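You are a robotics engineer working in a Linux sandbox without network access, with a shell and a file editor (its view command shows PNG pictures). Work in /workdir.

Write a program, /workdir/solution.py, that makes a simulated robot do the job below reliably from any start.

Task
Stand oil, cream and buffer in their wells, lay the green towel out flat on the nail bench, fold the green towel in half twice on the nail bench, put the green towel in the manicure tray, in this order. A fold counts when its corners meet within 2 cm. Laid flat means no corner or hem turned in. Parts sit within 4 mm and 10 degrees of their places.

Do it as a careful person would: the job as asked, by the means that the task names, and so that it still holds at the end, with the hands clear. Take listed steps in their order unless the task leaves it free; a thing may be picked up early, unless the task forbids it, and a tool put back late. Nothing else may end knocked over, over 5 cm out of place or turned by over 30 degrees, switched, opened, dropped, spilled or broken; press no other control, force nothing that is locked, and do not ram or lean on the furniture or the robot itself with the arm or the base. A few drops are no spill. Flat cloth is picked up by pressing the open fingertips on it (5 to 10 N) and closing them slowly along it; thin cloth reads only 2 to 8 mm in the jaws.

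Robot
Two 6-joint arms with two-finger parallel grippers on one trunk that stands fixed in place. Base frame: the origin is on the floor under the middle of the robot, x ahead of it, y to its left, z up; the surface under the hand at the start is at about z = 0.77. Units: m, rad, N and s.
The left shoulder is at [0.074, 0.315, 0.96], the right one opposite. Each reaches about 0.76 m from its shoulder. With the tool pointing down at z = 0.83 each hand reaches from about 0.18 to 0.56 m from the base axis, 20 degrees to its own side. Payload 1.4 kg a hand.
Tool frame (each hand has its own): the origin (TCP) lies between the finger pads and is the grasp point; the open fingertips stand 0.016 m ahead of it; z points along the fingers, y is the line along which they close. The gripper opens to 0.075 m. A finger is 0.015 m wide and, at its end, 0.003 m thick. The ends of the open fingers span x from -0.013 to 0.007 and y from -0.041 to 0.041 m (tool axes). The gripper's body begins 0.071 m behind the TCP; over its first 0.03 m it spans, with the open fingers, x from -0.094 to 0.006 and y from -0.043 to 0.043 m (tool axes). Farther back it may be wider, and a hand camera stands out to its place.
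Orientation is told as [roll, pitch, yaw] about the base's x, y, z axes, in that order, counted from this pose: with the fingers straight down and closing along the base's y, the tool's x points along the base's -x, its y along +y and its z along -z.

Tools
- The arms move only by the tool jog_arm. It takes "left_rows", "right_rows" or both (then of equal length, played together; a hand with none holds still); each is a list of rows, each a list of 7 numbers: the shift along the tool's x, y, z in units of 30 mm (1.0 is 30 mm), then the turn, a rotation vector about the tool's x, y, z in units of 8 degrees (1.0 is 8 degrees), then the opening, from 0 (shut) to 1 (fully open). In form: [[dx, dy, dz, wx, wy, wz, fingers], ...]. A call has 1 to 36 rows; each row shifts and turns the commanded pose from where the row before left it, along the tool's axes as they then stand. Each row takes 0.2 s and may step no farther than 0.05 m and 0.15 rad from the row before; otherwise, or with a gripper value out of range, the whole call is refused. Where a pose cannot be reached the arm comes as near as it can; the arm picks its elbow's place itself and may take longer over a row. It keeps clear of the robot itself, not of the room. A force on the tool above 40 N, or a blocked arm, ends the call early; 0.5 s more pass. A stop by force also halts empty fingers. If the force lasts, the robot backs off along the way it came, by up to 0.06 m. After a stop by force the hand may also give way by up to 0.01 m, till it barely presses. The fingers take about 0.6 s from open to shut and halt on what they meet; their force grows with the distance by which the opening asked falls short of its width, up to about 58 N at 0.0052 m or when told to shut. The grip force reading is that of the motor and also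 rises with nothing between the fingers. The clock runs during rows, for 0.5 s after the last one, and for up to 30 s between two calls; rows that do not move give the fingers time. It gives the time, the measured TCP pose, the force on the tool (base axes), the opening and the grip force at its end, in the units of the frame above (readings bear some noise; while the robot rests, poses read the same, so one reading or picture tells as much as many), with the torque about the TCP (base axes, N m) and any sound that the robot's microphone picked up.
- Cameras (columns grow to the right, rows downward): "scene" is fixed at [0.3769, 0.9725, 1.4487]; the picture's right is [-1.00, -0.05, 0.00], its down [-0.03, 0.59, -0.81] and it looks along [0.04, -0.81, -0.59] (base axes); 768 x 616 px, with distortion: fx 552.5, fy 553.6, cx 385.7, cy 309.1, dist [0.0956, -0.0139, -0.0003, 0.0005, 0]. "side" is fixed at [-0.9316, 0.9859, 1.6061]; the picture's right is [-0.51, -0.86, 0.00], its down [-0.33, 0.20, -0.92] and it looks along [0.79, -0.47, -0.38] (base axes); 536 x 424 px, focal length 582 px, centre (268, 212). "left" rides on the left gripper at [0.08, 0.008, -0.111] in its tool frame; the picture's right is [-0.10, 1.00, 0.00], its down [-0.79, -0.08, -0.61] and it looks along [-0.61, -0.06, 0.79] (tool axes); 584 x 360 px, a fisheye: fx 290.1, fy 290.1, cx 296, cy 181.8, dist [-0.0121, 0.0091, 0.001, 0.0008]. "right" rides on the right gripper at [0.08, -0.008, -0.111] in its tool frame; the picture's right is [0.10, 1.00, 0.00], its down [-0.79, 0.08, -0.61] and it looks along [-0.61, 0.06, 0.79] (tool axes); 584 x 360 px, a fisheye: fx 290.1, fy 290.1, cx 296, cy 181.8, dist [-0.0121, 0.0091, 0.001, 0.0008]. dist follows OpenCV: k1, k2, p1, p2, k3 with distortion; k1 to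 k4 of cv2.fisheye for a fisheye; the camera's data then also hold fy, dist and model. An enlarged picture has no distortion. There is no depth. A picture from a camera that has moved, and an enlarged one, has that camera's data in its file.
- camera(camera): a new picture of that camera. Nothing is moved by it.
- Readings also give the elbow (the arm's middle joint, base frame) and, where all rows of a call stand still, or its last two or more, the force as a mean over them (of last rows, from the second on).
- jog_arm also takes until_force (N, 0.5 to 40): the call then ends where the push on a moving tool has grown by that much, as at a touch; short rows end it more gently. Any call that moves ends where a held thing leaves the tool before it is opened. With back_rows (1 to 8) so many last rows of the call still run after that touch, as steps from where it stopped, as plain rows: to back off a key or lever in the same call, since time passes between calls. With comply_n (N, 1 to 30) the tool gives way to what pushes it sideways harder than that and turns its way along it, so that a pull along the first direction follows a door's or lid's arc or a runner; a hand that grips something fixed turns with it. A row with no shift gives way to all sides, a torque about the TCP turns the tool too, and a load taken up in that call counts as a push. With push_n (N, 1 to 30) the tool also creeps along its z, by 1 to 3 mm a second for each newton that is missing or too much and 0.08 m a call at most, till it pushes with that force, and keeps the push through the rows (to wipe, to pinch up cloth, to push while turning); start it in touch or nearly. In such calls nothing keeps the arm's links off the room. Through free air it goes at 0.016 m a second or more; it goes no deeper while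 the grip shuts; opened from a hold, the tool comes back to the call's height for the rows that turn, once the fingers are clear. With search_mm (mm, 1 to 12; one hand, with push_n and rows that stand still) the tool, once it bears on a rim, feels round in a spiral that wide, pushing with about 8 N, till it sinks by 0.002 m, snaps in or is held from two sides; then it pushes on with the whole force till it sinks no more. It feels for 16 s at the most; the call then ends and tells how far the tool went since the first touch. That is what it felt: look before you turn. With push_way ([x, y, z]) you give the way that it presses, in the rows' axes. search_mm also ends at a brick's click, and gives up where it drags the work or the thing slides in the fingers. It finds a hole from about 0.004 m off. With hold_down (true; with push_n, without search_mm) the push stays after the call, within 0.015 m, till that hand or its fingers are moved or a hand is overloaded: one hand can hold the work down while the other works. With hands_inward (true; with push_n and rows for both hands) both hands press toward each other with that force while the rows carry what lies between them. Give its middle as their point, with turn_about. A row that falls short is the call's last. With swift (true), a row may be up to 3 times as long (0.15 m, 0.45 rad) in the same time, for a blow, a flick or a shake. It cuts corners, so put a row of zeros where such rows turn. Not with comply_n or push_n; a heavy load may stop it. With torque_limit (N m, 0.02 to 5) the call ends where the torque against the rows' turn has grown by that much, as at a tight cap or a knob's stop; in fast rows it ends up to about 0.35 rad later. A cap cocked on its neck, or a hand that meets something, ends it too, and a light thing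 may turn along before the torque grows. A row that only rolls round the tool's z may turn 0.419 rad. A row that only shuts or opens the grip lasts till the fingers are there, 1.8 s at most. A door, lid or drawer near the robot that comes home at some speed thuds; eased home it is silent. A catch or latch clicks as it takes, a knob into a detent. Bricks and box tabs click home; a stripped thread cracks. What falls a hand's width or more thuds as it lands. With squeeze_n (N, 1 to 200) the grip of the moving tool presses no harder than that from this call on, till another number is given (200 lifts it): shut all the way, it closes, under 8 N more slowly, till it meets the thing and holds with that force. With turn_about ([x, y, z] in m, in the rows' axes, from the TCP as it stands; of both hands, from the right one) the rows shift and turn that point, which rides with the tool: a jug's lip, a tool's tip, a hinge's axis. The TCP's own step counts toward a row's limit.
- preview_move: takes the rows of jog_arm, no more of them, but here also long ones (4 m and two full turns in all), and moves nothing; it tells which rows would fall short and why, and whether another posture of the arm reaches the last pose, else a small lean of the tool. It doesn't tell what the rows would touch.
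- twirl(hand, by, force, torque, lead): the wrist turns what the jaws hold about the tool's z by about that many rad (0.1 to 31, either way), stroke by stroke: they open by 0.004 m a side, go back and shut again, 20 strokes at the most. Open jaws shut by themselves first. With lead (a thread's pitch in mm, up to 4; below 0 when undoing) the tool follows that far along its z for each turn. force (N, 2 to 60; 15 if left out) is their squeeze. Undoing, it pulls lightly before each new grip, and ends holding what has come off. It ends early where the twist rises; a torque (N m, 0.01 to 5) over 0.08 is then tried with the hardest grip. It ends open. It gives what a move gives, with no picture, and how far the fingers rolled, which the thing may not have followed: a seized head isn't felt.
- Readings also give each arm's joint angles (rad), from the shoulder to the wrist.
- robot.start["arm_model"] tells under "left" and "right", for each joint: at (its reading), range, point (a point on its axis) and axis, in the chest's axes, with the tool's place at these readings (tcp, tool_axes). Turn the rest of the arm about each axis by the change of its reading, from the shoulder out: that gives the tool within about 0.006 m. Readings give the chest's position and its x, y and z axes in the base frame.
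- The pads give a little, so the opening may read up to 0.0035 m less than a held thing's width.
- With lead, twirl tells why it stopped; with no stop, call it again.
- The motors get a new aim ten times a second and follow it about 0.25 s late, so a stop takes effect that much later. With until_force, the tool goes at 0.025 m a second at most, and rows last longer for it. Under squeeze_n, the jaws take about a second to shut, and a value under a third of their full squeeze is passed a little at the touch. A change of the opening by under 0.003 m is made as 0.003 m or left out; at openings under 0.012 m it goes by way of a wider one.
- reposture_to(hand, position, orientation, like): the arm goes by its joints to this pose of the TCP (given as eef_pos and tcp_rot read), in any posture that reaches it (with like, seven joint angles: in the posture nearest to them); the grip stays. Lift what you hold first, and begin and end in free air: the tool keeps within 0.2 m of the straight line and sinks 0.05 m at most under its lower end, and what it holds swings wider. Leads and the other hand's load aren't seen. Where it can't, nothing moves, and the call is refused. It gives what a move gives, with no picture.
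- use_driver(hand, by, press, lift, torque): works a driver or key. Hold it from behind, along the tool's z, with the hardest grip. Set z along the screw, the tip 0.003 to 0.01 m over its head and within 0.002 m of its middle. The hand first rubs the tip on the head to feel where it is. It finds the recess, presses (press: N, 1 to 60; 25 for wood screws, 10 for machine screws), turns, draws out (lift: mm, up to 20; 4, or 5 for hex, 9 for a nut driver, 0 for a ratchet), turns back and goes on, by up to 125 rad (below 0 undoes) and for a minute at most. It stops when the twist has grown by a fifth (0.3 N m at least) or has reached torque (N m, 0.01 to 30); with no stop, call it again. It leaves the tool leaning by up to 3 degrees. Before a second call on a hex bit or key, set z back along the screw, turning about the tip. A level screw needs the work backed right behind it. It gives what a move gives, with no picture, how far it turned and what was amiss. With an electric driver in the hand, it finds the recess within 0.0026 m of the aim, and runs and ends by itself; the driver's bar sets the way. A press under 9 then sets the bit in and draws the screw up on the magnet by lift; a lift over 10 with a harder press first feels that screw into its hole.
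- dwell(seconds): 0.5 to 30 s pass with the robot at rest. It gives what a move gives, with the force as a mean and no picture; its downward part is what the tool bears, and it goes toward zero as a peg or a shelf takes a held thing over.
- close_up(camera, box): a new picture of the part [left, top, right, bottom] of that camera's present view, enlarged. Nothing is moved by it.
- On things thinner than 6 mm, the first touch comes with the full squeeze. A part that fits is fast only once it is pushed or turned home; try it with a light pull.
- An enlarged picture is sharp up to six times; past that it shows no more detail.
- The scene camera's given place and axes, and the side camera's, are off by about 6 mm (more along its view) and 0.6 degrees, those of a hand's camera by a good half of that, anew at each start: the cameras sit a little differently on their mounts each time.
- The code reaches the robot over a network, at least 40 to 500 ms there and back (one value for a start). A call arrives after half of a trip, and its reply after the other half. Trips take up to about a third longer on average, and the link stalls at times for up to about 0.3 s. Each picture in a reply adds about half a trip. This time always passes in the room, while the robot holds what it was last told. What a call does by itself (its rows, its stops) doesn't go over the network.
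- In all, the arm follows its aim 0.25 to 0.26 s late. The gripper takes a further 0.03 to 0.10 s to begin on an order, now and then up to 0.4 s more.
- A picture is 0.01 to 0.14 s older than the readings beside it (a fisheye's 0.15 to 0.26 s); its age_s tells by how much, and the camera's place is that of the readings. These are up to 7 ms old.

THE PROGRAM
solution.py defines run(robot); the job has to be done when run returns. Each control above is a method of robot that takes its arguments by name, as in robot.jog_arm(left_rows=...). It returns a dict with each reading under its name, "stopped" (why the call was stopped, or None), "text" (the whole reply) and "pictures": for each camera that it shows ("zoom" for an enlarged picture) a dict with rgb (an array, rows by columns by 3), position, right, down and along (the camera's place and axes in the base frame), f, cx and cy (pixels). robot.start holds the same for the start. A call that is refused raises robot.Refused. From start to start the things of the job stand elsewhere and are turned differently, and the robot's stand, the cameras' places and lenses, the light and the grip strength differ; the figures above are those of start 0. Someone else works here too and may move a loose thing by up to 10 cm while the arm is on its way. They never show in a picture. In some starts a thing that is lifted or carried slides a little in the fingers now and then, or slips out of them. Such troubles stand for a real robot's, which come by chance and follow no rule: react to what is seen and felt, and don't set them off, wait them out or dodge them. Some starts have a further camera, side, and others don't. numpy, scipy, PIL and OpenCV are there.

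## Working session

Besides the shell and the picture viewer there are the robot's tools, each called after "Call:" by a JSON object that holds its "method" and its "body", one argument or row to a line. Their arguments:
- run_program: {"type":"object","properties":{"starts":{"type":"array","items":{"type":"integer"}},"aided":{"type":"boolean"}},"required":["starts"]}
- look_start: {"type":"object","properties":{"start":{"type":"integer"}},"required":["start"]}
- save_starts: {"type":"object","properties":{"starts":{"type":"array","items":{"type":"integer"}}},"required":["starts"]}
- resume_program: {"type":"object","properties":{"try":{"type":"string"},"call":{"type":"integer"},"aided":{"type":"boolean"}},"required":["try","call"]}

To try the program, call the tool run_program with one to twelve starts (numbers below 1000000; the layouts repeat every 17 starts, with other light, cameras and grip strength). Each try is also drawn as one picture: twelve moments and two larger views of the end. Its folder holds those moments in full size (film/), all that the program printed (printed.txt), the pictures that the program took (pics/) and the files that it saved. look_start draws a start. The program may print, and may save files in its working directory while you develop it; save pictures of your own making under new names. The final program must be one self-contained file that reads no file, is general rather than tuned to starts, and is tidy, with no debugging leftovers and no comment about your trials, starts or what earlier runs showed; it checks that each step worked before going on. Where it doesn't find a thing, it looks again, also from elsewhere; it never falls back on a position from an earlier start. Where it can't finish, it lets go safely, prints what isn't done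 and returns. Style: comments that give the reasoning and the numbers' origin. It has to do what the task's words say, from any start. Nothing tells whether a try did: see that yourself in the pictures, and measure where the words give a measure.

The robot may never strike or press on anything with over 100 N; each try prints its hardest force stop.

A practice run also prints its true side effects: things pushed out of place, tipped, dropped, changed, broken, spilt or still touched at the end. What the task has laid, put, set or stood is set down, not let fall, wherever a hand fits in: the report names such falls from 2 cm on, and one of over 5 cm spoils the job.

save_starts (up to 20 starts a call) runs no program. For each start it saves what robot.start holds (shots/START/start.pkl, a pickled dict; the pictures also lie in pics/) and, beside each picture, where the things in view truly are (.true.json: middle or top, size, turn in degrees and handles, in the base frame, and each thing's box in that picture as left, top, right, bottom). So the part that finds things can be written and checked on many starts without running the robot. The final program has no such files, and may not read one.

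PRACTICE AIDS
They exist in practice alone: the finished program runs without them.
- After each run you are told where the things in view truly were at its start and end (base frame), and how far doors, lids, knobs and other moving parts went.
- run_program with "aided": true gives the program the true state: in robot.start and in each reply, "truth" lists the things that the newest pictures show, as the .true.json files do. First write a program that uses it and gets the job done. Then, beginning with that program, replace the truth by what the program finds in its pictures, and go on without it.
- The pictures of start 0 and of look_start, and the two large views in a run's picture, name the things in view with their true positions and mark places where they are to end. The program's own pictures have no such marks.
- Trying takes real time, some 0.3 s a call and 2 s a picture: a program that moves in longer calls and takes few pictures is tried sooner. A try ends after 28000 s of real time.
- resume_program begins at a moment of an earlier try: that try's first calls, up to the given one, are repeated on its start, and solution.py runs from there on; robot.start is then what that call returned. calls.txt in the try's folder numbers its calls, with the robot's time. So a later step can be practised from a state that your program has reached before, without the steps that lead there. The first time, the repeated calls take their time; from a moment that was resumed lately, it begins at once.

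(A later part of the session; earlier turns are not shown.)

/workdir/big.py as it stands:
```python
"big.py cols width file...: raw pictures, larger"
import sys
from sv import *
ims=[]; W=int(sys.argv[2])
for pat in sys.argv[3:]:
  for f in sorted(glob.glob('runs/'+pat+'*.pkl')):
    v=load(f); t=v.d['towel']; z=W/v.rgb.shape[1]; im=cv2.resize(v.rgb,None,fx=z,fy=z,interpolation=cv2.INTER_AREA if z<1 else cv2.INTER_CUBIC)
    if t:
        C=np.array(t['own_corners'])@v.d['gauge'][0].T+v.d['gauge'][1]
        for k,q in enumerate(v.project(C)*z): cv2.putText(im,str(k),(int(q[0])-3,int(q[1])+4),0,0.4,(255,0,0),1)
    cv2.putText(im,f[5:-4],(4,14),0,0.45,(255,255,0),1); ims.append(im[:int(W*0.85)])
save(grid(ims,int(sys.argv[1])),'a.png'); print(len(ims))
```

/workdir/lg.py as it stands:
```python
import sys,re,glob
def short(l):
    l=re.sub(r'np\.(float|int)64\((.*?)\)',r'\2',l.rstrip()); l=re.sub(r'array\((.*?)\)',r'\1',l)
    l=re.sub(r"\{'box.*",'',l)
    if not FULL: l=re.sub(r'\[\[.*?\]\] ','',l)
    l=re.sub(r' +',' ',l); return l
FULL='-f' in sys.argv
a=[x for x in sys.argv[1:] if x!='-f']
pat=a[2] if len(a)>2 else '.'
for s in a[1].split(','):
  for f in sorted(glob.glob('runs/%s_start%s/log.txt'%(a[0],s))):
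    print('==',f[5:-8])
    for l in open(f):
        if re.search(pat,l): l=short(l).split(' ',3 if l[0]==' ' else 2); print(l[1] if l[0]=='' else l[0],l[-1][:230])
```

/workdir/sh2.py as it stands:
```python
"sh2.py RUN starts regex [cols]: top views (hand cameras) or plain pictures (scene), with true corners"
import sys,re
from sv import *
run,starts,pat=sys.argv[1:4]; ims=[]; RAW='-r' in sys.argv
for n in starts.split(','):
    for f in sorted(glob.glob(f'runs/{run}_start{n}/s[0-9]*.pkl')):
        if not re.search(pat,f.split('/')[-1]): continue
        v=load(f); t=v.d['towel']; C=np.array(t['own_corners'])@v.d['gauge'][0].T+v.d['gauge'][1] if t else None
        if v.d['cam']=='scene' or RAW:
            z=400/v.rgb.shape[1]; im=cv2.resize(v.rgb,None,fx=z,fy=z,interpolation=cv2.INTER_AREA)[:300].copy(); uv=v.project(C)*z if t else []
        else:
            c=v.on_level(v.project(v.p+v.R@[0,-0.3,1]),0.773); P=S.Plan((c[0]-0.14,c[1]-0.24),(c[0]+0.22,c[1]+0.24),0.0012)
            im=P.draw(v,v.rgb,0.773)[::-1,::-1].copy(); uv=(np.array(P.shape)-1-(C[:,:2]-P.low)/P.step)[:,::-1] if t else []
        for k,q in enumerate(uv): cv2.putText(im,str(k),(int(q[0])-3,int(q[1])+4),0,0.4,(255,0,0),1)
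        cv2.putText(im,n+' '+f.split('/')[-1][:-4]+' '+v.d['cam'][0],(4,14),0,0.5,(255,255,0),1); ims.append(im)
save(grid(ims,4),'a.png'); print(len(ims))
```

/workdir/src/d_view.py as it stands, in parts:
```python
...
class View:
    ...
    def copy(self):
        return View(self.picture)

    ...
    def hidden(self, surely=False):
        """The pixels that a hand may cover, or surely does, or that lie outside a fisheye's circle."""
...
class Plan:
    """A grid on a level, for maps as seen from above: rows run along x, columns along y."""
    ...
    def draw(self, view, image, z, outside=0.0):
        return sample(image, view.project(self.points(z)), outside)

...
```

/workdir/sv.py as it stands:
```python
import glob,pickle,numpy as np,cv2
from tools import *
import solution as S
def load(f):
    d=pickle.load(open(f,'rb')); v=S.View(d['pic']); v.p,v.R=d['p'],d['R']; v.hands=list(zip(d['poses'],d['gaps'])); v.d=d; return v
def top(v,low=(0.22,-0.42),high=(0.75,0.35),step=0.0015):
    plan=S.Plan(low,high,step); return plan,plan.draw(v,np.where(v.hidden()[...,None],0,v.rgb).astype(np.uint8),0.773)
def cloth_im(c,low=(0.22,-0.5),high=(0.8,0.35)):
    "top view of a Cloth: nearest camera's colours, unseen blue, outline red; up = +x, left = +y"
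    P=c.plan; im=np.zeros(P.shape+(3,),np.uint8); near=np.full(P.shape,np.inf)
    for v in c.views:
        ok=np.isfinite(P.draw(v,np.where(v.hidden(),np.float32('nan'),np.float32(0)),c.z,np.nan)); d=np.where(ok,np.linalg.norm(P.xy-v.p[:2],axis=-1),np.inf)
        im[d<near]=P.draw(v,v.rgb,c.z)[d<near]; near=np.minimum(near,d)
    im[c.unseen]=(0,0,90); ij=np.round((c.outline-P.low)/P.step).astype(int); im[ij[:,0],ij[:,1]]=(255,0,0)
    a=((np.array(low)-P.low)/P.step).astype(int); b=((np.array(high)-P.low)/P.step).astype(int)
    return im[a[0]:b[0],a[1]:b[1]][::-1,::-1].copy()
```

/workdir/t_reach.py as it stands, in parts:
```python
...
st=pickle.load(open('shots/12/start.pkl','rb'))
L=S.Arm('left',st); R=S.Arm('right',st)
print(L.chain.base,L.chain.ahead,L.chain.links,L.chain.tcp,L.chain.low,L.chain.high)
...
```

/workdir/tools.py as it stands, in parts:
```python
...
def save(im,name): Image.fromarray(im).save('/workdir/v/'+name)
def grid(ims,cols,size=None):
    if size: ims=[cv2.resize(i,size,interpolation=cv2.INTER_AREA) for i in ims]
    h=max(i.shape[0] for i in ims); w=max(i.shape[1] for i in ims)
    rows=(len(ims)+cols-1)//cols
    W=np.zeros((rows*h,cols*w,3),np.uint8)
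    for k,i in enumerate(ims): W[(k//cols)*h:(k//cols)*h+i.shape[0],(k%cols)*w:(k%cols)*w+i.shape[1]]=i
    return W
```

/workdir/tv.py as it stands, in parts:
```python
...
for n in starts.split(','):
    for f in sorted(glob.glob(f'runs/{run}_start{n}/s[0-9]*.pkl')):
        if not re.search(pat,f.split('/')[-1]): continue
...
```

View /workdir/v/a.png

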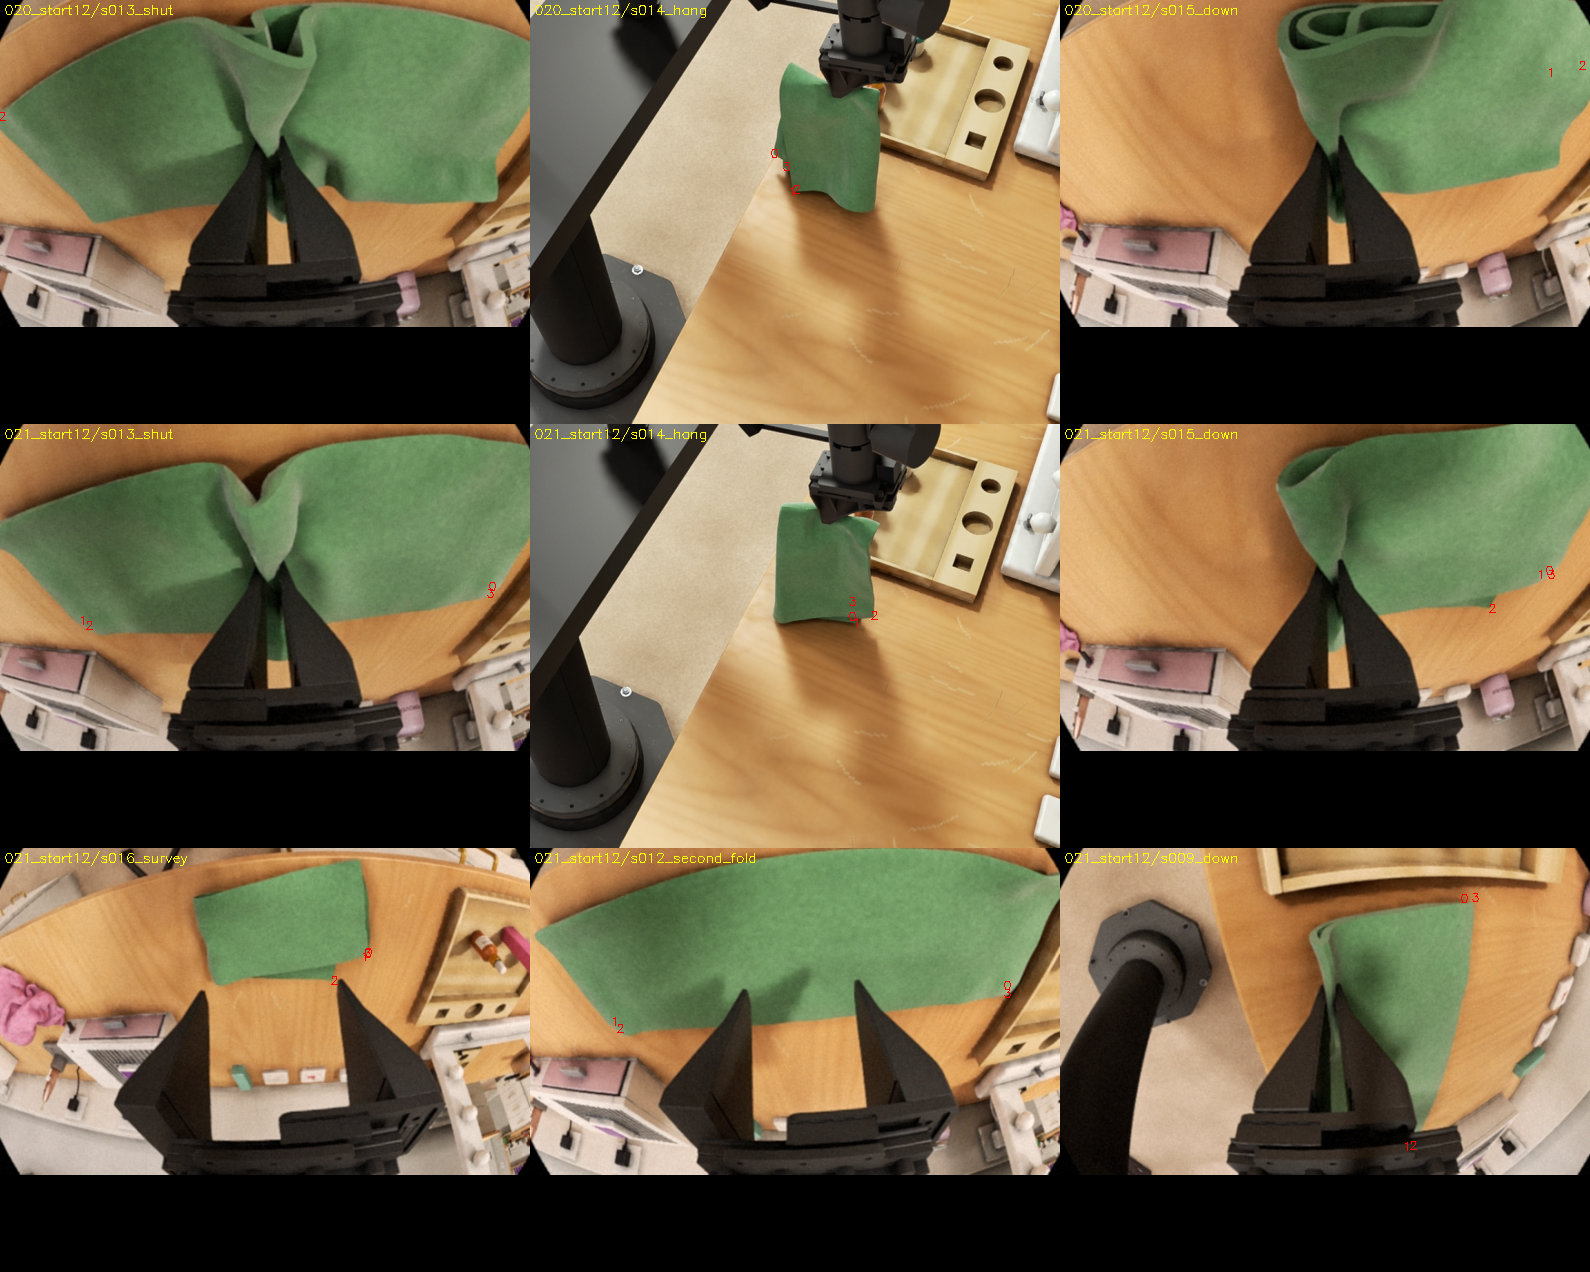

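```bash
cd /workdir
python3 lg.py 018 0,1,3,8,12,15 'took|length|apex|hangs|hung|laid|inspect|LOST' | awk '{$2="";print}' | sed -e "s/('right', /R/g; s/('left', /L/g; s/ top [0-9.]*//" | cut -c1-70 | paste -sd'|' | sed 's/== /\n\n/g' | cut -c1-2200
```

```text
|19.8  took [R11.5)] open 0.25|25.9  hung 0.14 10.7 open 0.15|50.5  took [R4.0)] open 0.24|56.5  hung 0.14 4.0 open 0.12|65.3  length 419.7|81.5  took [L2.5)] open 0.51|85.2  hangs 374.7 open 0.29|89.1  laid out open 0.63|100.9  apex [ 60.3 -163.7] [ 54.3 -166. ] [198.4 347.8]|114.0  took [R4.0)] open 0.61|117.9  hangs 288.0 open 0.26|122.8  laid out open 0.37|129.0  inspect [364.1 190.9] short 68.4 area 0.319 open 0.38|129.0  checkpoint laid0|150.4  took [R4.0)] open 0.36|155.9  hung 0.14 3.7 open 0.11|182.4  took [R4.3)] open 0.54|188.5  hung 0.14 4.0 open 0.15|197.9  length 403.7|213.2  took [L6.0)] open 0.49|217.1  hangs 358.7 open 0.37|221.1  laid out open 0.59|228.6  apex [ 40.8 -105.2] [ 63.3 -108.2] [229.3 289.2]|248.6  took [R5.0)] open 0.59|252.7  hangs 287.4 open 0.29|257.2  laid out open 0.36|263.4  inspect [345.5 255.4] short 113.6 area 0.321 open 0.43|263.4  checkpoint laid1|289.9  took [R5.0)] open 0.41|295.4  hung 0.14 5.0 open 0.11|325.9  took [R5.0)] open 0.36|332.0  hung 0.14 4.5 open 0.13|341.1  length 413.8|355.8  took [L2.5)] open 0.48|359.5  hangs 368.8 open 0.22|363.6  laid out open 0.67|369.9  apex [ 45.3 -126.2] [ 34.8 -160. ] [219.1 339.6]|384.0  took [R4.0)] open 0.65|388.1  hangs 288.1 open 0.25|392.7  laid out open 0.38|403.5  inspect [341.9 218.1] short 67.6 area 0.343 open 0.39|403.5  checkpoint laid2|

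|23.2  took [R6.2)] open 0.23|29.5  hung 0.14 6.2 open 0.09|54.2  took [R4.2)] open 0.41|59.8  hung 0.14 4.2 open 0.10|70.0  length 357.1|99.8  took [R8.1)] open 0.34|105.1  hung 0.14 7.6 open 0.12|115.6  length 376.0|130.3  took [L2.5)] open 0.45|134.5  hangs 331.0 open 0.34|138.6  laid out open 0.50|145.3  apex [ 78.7 100.6] [77.2 96.9] [ 188.4 -265.2]|158.5  took [L3.9)] open 0.49|163.0  hangs 285.5 open 0.27|167.9  laid out open 0.36|174.4  inspect [419.3 170.1] short 82.8 area 0.356 open 0.41|174.4  checkpoint laid0|196.5  took [R4.2)] open 0.38|201.4  hung 0.14 3.9 open 0.09|227.3  took [R4.2)] open 0.44|232.8  hung 0.14 3.9 open 0.08|243.0  length 363.9|275.4  took [R3.9)] open 0.37|280.7  hung 0.14 3.6 open 0.12|290.9  length 410.4|312.2  took [L5.0)] open 0.44|316.2  hangs 365.4 open 0.25|320.2  laid out open 0.77|329.6  apex [ -8.3 129.9] [ 57.7 138.9] [ 255.5 -317. ]|344.3  took [L4.2)] open 0.77|348.7  hangs 287.5 open 0.41|353.5  laid out open 0.51|359.4  inspect [403.4 237.4] short 80.6 area 0.521 open 0.54|359.4  checkpoint laid1|

|18.5  took [R9.0)] open 0.24|24.6  hung 0.14 8.6 open 0.12|51.1  took [R6.1)] open 0.37|56.5  hung 0.14 4.8 open 0.12|66.2  length 364.5|93.7  took [R8.3)] open 0.57|99.3  hung 0.14 4.8 open 0.16|109.1  length 324.8|133.1  took [R6.7)] open 0.34|138.1  hung 0.14 6.1 open 0.14|147.7  length 313.9|177.1  took [R6.1)] open 0.43|177.1  LOST the towel does not hang open|208.5  took [R2.6)] open 0.38|214.2  hung 0.14 2.6 open 0.14|241.3  took [R4.5)] open 0.30|246.5  hung 0.14 4.5 open 0.11|256.3  length 419.0|270.4  took [L2.9)] open 0.40|274.0  hangs 374.0 open 0.27|278.1  laid out open 0.54|285.5  apex [42.6 93.5] [74.1 83.8] [ 220.5 -264.6]|304.0  took [L5.1)] open 0.53|308.2  hangs 293.8 open 0.26|312.4  laid out open 0.45|318.2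  inspect [409.2 247.1] short 123.5 area 0.420 open 0.46|318.2  checkpoint laid1|338.5  took [R7.0)] open 0.43|342.9  hung 0.14 7.0 open 0.11|365.9  took [R6.7)] open 0.24|371.6  hung 0.14 6.4 open 0.13|381.2  length 384.8|393.5  took [L3.8)] open 0.42|397.7  hangs 339.8 open 0.32|401.7  laid out open 0.52|407.8  apex [ 77.1 -137.5] [ 80.1 -143.5] [177.8 319.7]|420.4  took [R3.8)] open 0.51|424.5  hangs 296.8 open 0.30|428.7  laid out open 0.77|444.0  inspect [415.4 255.9] short 36.2 area 0.731 open 0.78|444.0  checkpoint laid2|

|61.0  took [R6.7)] open 0.22|66.8  hung 0.14 6.2 open 0.08|95.0  took [R4.1)] open 0.36|100.7  hung 0.14 3.6 open 0.12|110.2  length 420.1|125.6  took [L4.3)] open 0.43|129.4  hangs 375.1 open 0.33|133.3  laid out open 0.54|139.4  apex [ 92.7 135.6] [ 89.7 133.4] [ 175.7 -317.4]|153.8  took [L4.1)] open 0.52|158.1  hangs 287.1 open 0.26|163.0  laid out open 0.37|173.8  inspect [355.3 208.7] short 79.5 area 0.331 open 0.39|173.8  checkpoint laid0|195.8  took [R4.1)] open 0.36|200.9  hung 0.14 3.8 open 0.11|223.3  took [R7.7)] open 0.41|229.0  hung 0.14 7.2 open 0.09|238.6  length 359.7|263.2  took [R7.0)] open 0.43|268.4  hung 0.14 3.8 open 0.10|277.9  length 391.6|295.2  took [L4.8)] open 0.43|299.1  hangs 346.6 open 0.34|303.3  laid out open 0.49|316.6  apex [ 37.2 125.9] [ 70.2 137.9] [ 215.7 -314. ]|328.9  took [L4.1)] open 0.49|333.2  hangs 288.4 open 0.22|337.7  laid out open 0.72|343.9  inspect [406.4 249. ] short 36.1 area 0.696 open 0.75|343.9  checkpoint laid1|

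|28.4  took [R6.2)] open 0.23|34.5  hung 0.12 4.5 open 0.09|70.1  took [R8.4)] open 0.38|76.2  hung 0.12 7.6 open 0.08|85.7  length 407.8|105.5  took [L4.8)] open 0.34|109.4  hangs 362.8 open 0.27|113.5  laid out open 0.57|121.8  apex [33.8 90.2] [71.3 71.4] [ 237. -251.6]|137.9  took [L4.2)] open 0.55|142.1  hangs 288.8 open 0.28|146.5  laid out open 0.51|158.1  inspect [386. 232.5] short 91.7 area 0.490 open 0.56|158.1  checkpoint laid0|163.0  LOST the right hand finds no pinch there|188.2  took [R2.5)] open 0.52|192.5  hung 0.12 2.5 open 0.11|202.2  length 469.8|219.4  took [L4.2)] open 0.48|223.3  hangs 424.8 open 0.33|227.3  laid out open 0.44|235.9  apex [ 2.3 119.4] [ 51.8 102.9] [ 271.6 -283.8]|250.0  took [L4.2)] open 0.45|254.6  hangs 285.4 open 0.30|259.1  laid out open 0.71|265.4  inspect [396.7 281. ] short 71.9 area 0.780 open 0.76|265.4  checkpoint laid2|283.3  took [L3.9), R4.2)] open 0.71|288.9  hangs open 0.19|299.1  inspect [425.7 272.6] short 11.8 area 0.980 open 0.98|299.1  checkpoint laid3|316.6  took [L4.2), R4.2)] open 0.94|320.4  hangs 290.6 open 0.29|324.9  laid out open 0.73|331.3  inspect [406.6 245.7] short 35.3 area 0.704 open 0.74|331.3  checkpoint laid4|

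|29.7  took [R8.3)] open 0.28|35.0  hung 0.14 7.8 open 0.16|65.7  took [R4.1)] open 0.28|72.2  hung 0.14 4.1 open 0.14|82.8  length 419.9|100.7  took [L4.4)] open 0.53|105.0  hangs 374.9 open 0.32|109.3  laid out open 0.57|116.8  apex [ 49.1 -117.7] [ 44.6 -113.2] [213.3 299.9]|131.3  took [R3.9)] open 0.55|136.1  hangs 288.7 open 0.27|141.4  laid out open 0.40|153.0  inspect [362.8 248.1] short 104.1 area 0.374 open 0.42|153.0  checkpoint laid0|177.9  took [R3.9)] open 0.39|183.6  hung 0.14 3.7 open 0.12|209.2  took [R4.4)] open 0.45|214.7  hung 0.14 4.4 open 0.15|225.2  length 407.7|244.1  took [L4.4)] open 0.43|248.2  hangs 362.7 open 0.35|252.4  laid out open 0.57|266.7  apex [ 43.1 -123.7] [ 62.6 -120. ] [226.5 299.8]|281.4  took [R3.9)] open 0.57|286.6  hangs 285.3 open 0.25|292.1  laid out open 0.65|299.1  inspect [398.4 255.3] short 54.3 area 0.637 open 0.67|299.1  checkpoint laid1|320.6  took [R4.4)] open 0.64|327.9  hung 0.14 4.4 open 0.13|338.7  length 432.2|359.9  took [L4.8)] open 0.58|364.0  hangs 387.2 open 0.41|368.3  laid out open 0.61|375.8  apex [ 80.6 135. ] [ 8.6 90. ] [ 245. -268.3]|401.7  took [L5.5)] open 0.61|409.4  hangs 283.1 open 0.20|414.8  laid out open 0.73|421.8  inspect [407.7 284.7] short 52.9 area 0.781 open 0.82|421.8  checkpoint laid2
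```

```bash
cd /workdir; ls runs/018_start0 runs/018_start1 runs/018_start8 | grep '^s0' | tr '\n' ' '; python3 sh2.py 018 0,1,8 'take_long_hem'
```

```text
s001_overview.pkl s002_survey.pkl s003_grab.pkl s004_survey.pkl s005_pinch.pkl s006_survey.pkl s007_pinch.pkl s008_take_long_hem.pkl s009_survey.pkl s010_pinch.pkl s011_survey.pkl s012_survey.pkl s013_survey.pkl s014_grab.pkl s015_survey.pkl s016_pinch.pkl s017_survey.pkl s018_pinch.pkl s019_take_long_hem.pkl s020_survey.pkl s021_pinch.pkl s022_survey.pkl s023_survey.pkl s024_survey.pkl s025_grab.pkl s026_survey.pkl s027_pinch.pkl s028_survey.pkl s029_pinch.pkl s030_take_long_hem.pkl s031_survey.pkl s032_pinch.pkl s033_survey.pkl s034_survey.pkl s001_overview.pkl s002_survey.pkl s003_grab.pkl s004_survey.pkl s005_pinch.pkl s006_survey.pkl s007_survey.pkl s008_pinch.pkl s009_survey.pkl s010_pinch.pkl s011_take_long_hem.pkl s012_survey.pkl s013_pinch.pkl s014_survey.pkl s015_survey.pkl s016_survey.pkl s017_grab.pkl s018_survey.pkl s019_pinch.pkl s020_survey.pkl s021_survey.pkl s022_pinch.pkl s023_survey.pkl s024_pinch.pkl s025_take_long_hem.pkl s026_survey.pkl s027_pinch.pkl s028_survey.pkl s029_survey.pkl s001_find_tray.pkl s002_look.pkl s003_look.pkl s004_look.pkl s005_look.pkl s006_look.pkl s007_look.pkl s008_look.pkl s009_look.pkl s010_overview.pkl s011_survey.pkl s012_grab.pkl s013_survey.pkl s014_pinch.pkl s015_survey.pkl s016_pinch.pkl s017_take_long_hem.pkl s018_survey.pkl s019_pinch.pkl s020_survey.pkl s021_survey.pkl s022_survey.pkl s023_grab.pkl s024_survey.pkl s025_pinch.pkl s026_survey.pkl s027_survey.pkl s028_pinch.pkl s029_survey.pkl s030_pinch.pkl s031_take_long_hem.pkl s032_survey.pkl s033_pinch.pkl s034_survey.pkl s035_survey.pkl 7
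```

```bash
cd /workdir; cat > cyc.py <<'E'
"cyc.py RUN starts: for each long-hem cycle: tail, tent lay, result (top views in a fixed frame)"
import sys,re
from sv import *
run,starts=sys.argv[1:3]; ims=[]
def topv(fs,n):
    vs=[load(f) for f in fs]; v=vs[-1]; t=v.d['towel']; C=np.array(t['own_corners'])@v.d['gauge'][0].T+v.d['gauge'][1]
    c=(C.min(0)+C.max(0))/2; P=S.Plan((c[0]-0.17,c[1]-0.25),(c[0]+0.17,c[1]+0.25),0.00125)
    im=np.zeros(P.shape+(3,),np.uint8); near=np.full(P.shape,np.inf)
    for v in vs:
        ok=np.isfinite(P.draw(v,np.where(v.hidden(),np.float32('nan'),np.float32(0)),0.776,np.nan)); d=np.where(ok,np.linalg.norm(P.xy-v.p[:2],axis=-1),np.inf)
        im[d<near]=P.draw(v,v.rgb,0.776)[d<near]; near=np.minimum(near,d)
    im=im[::-1,::-1].copy(); uv=(np.array(P.shape)-1-(C[:,:2]-P.low)/P.step)[:,::-1]
    for k,q in enumerate(uv): cv2.putText(im,str(k),(int(q[0])-3,int(q[1])+4),0,0.45,(255,0,0),1)
    cv2.putText(im,n+' '+fs[0].split('/')[-1][:-4],(4,14),0,0.5,(255,255,0),1); return im
for n in starts.split(','):
    fs=sorted(glob.glob(f'runs/{run}_start{n}/s[0-9]*.pkl'))
    for i,f in enumerate(fs):
        if 'take_long_hem' in f and i+4<len(fs):
            ims+=[topv([fs[i-2]],n),topv([fs[i]],n),topv([fs[i+1]],n),topv(fs[i+3:i+5],n)]
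save(grid(ims,4),'a.png'); print(len(ims))
E
python3 cyc.py 018 0,1
```

```text
20
```

View /workdir/v/a.png

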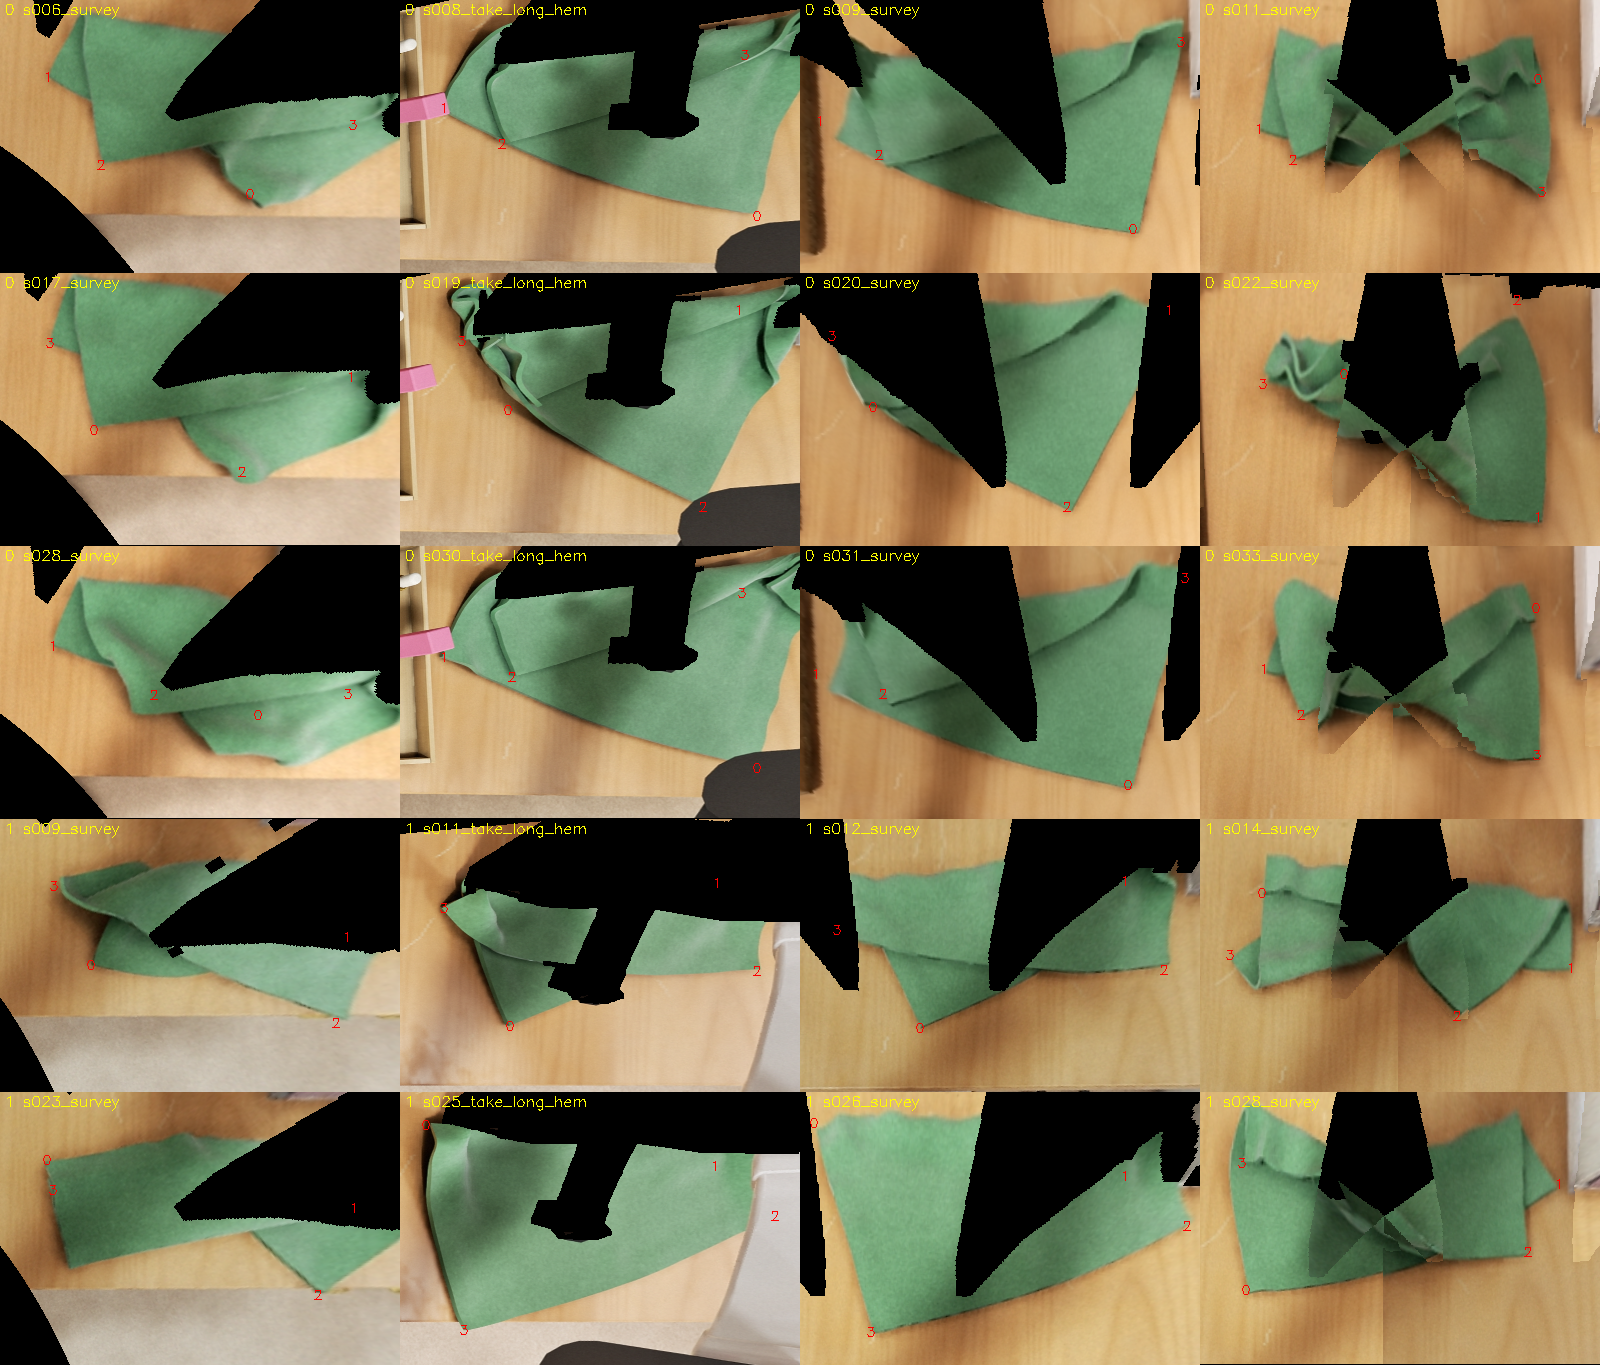

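```bash
cd /workdir; python3 cyc.py 018 8,12,15; cp v/a.png v/b.png; python3 cyc.py 018 2,3,10
```

```text
28
16
```

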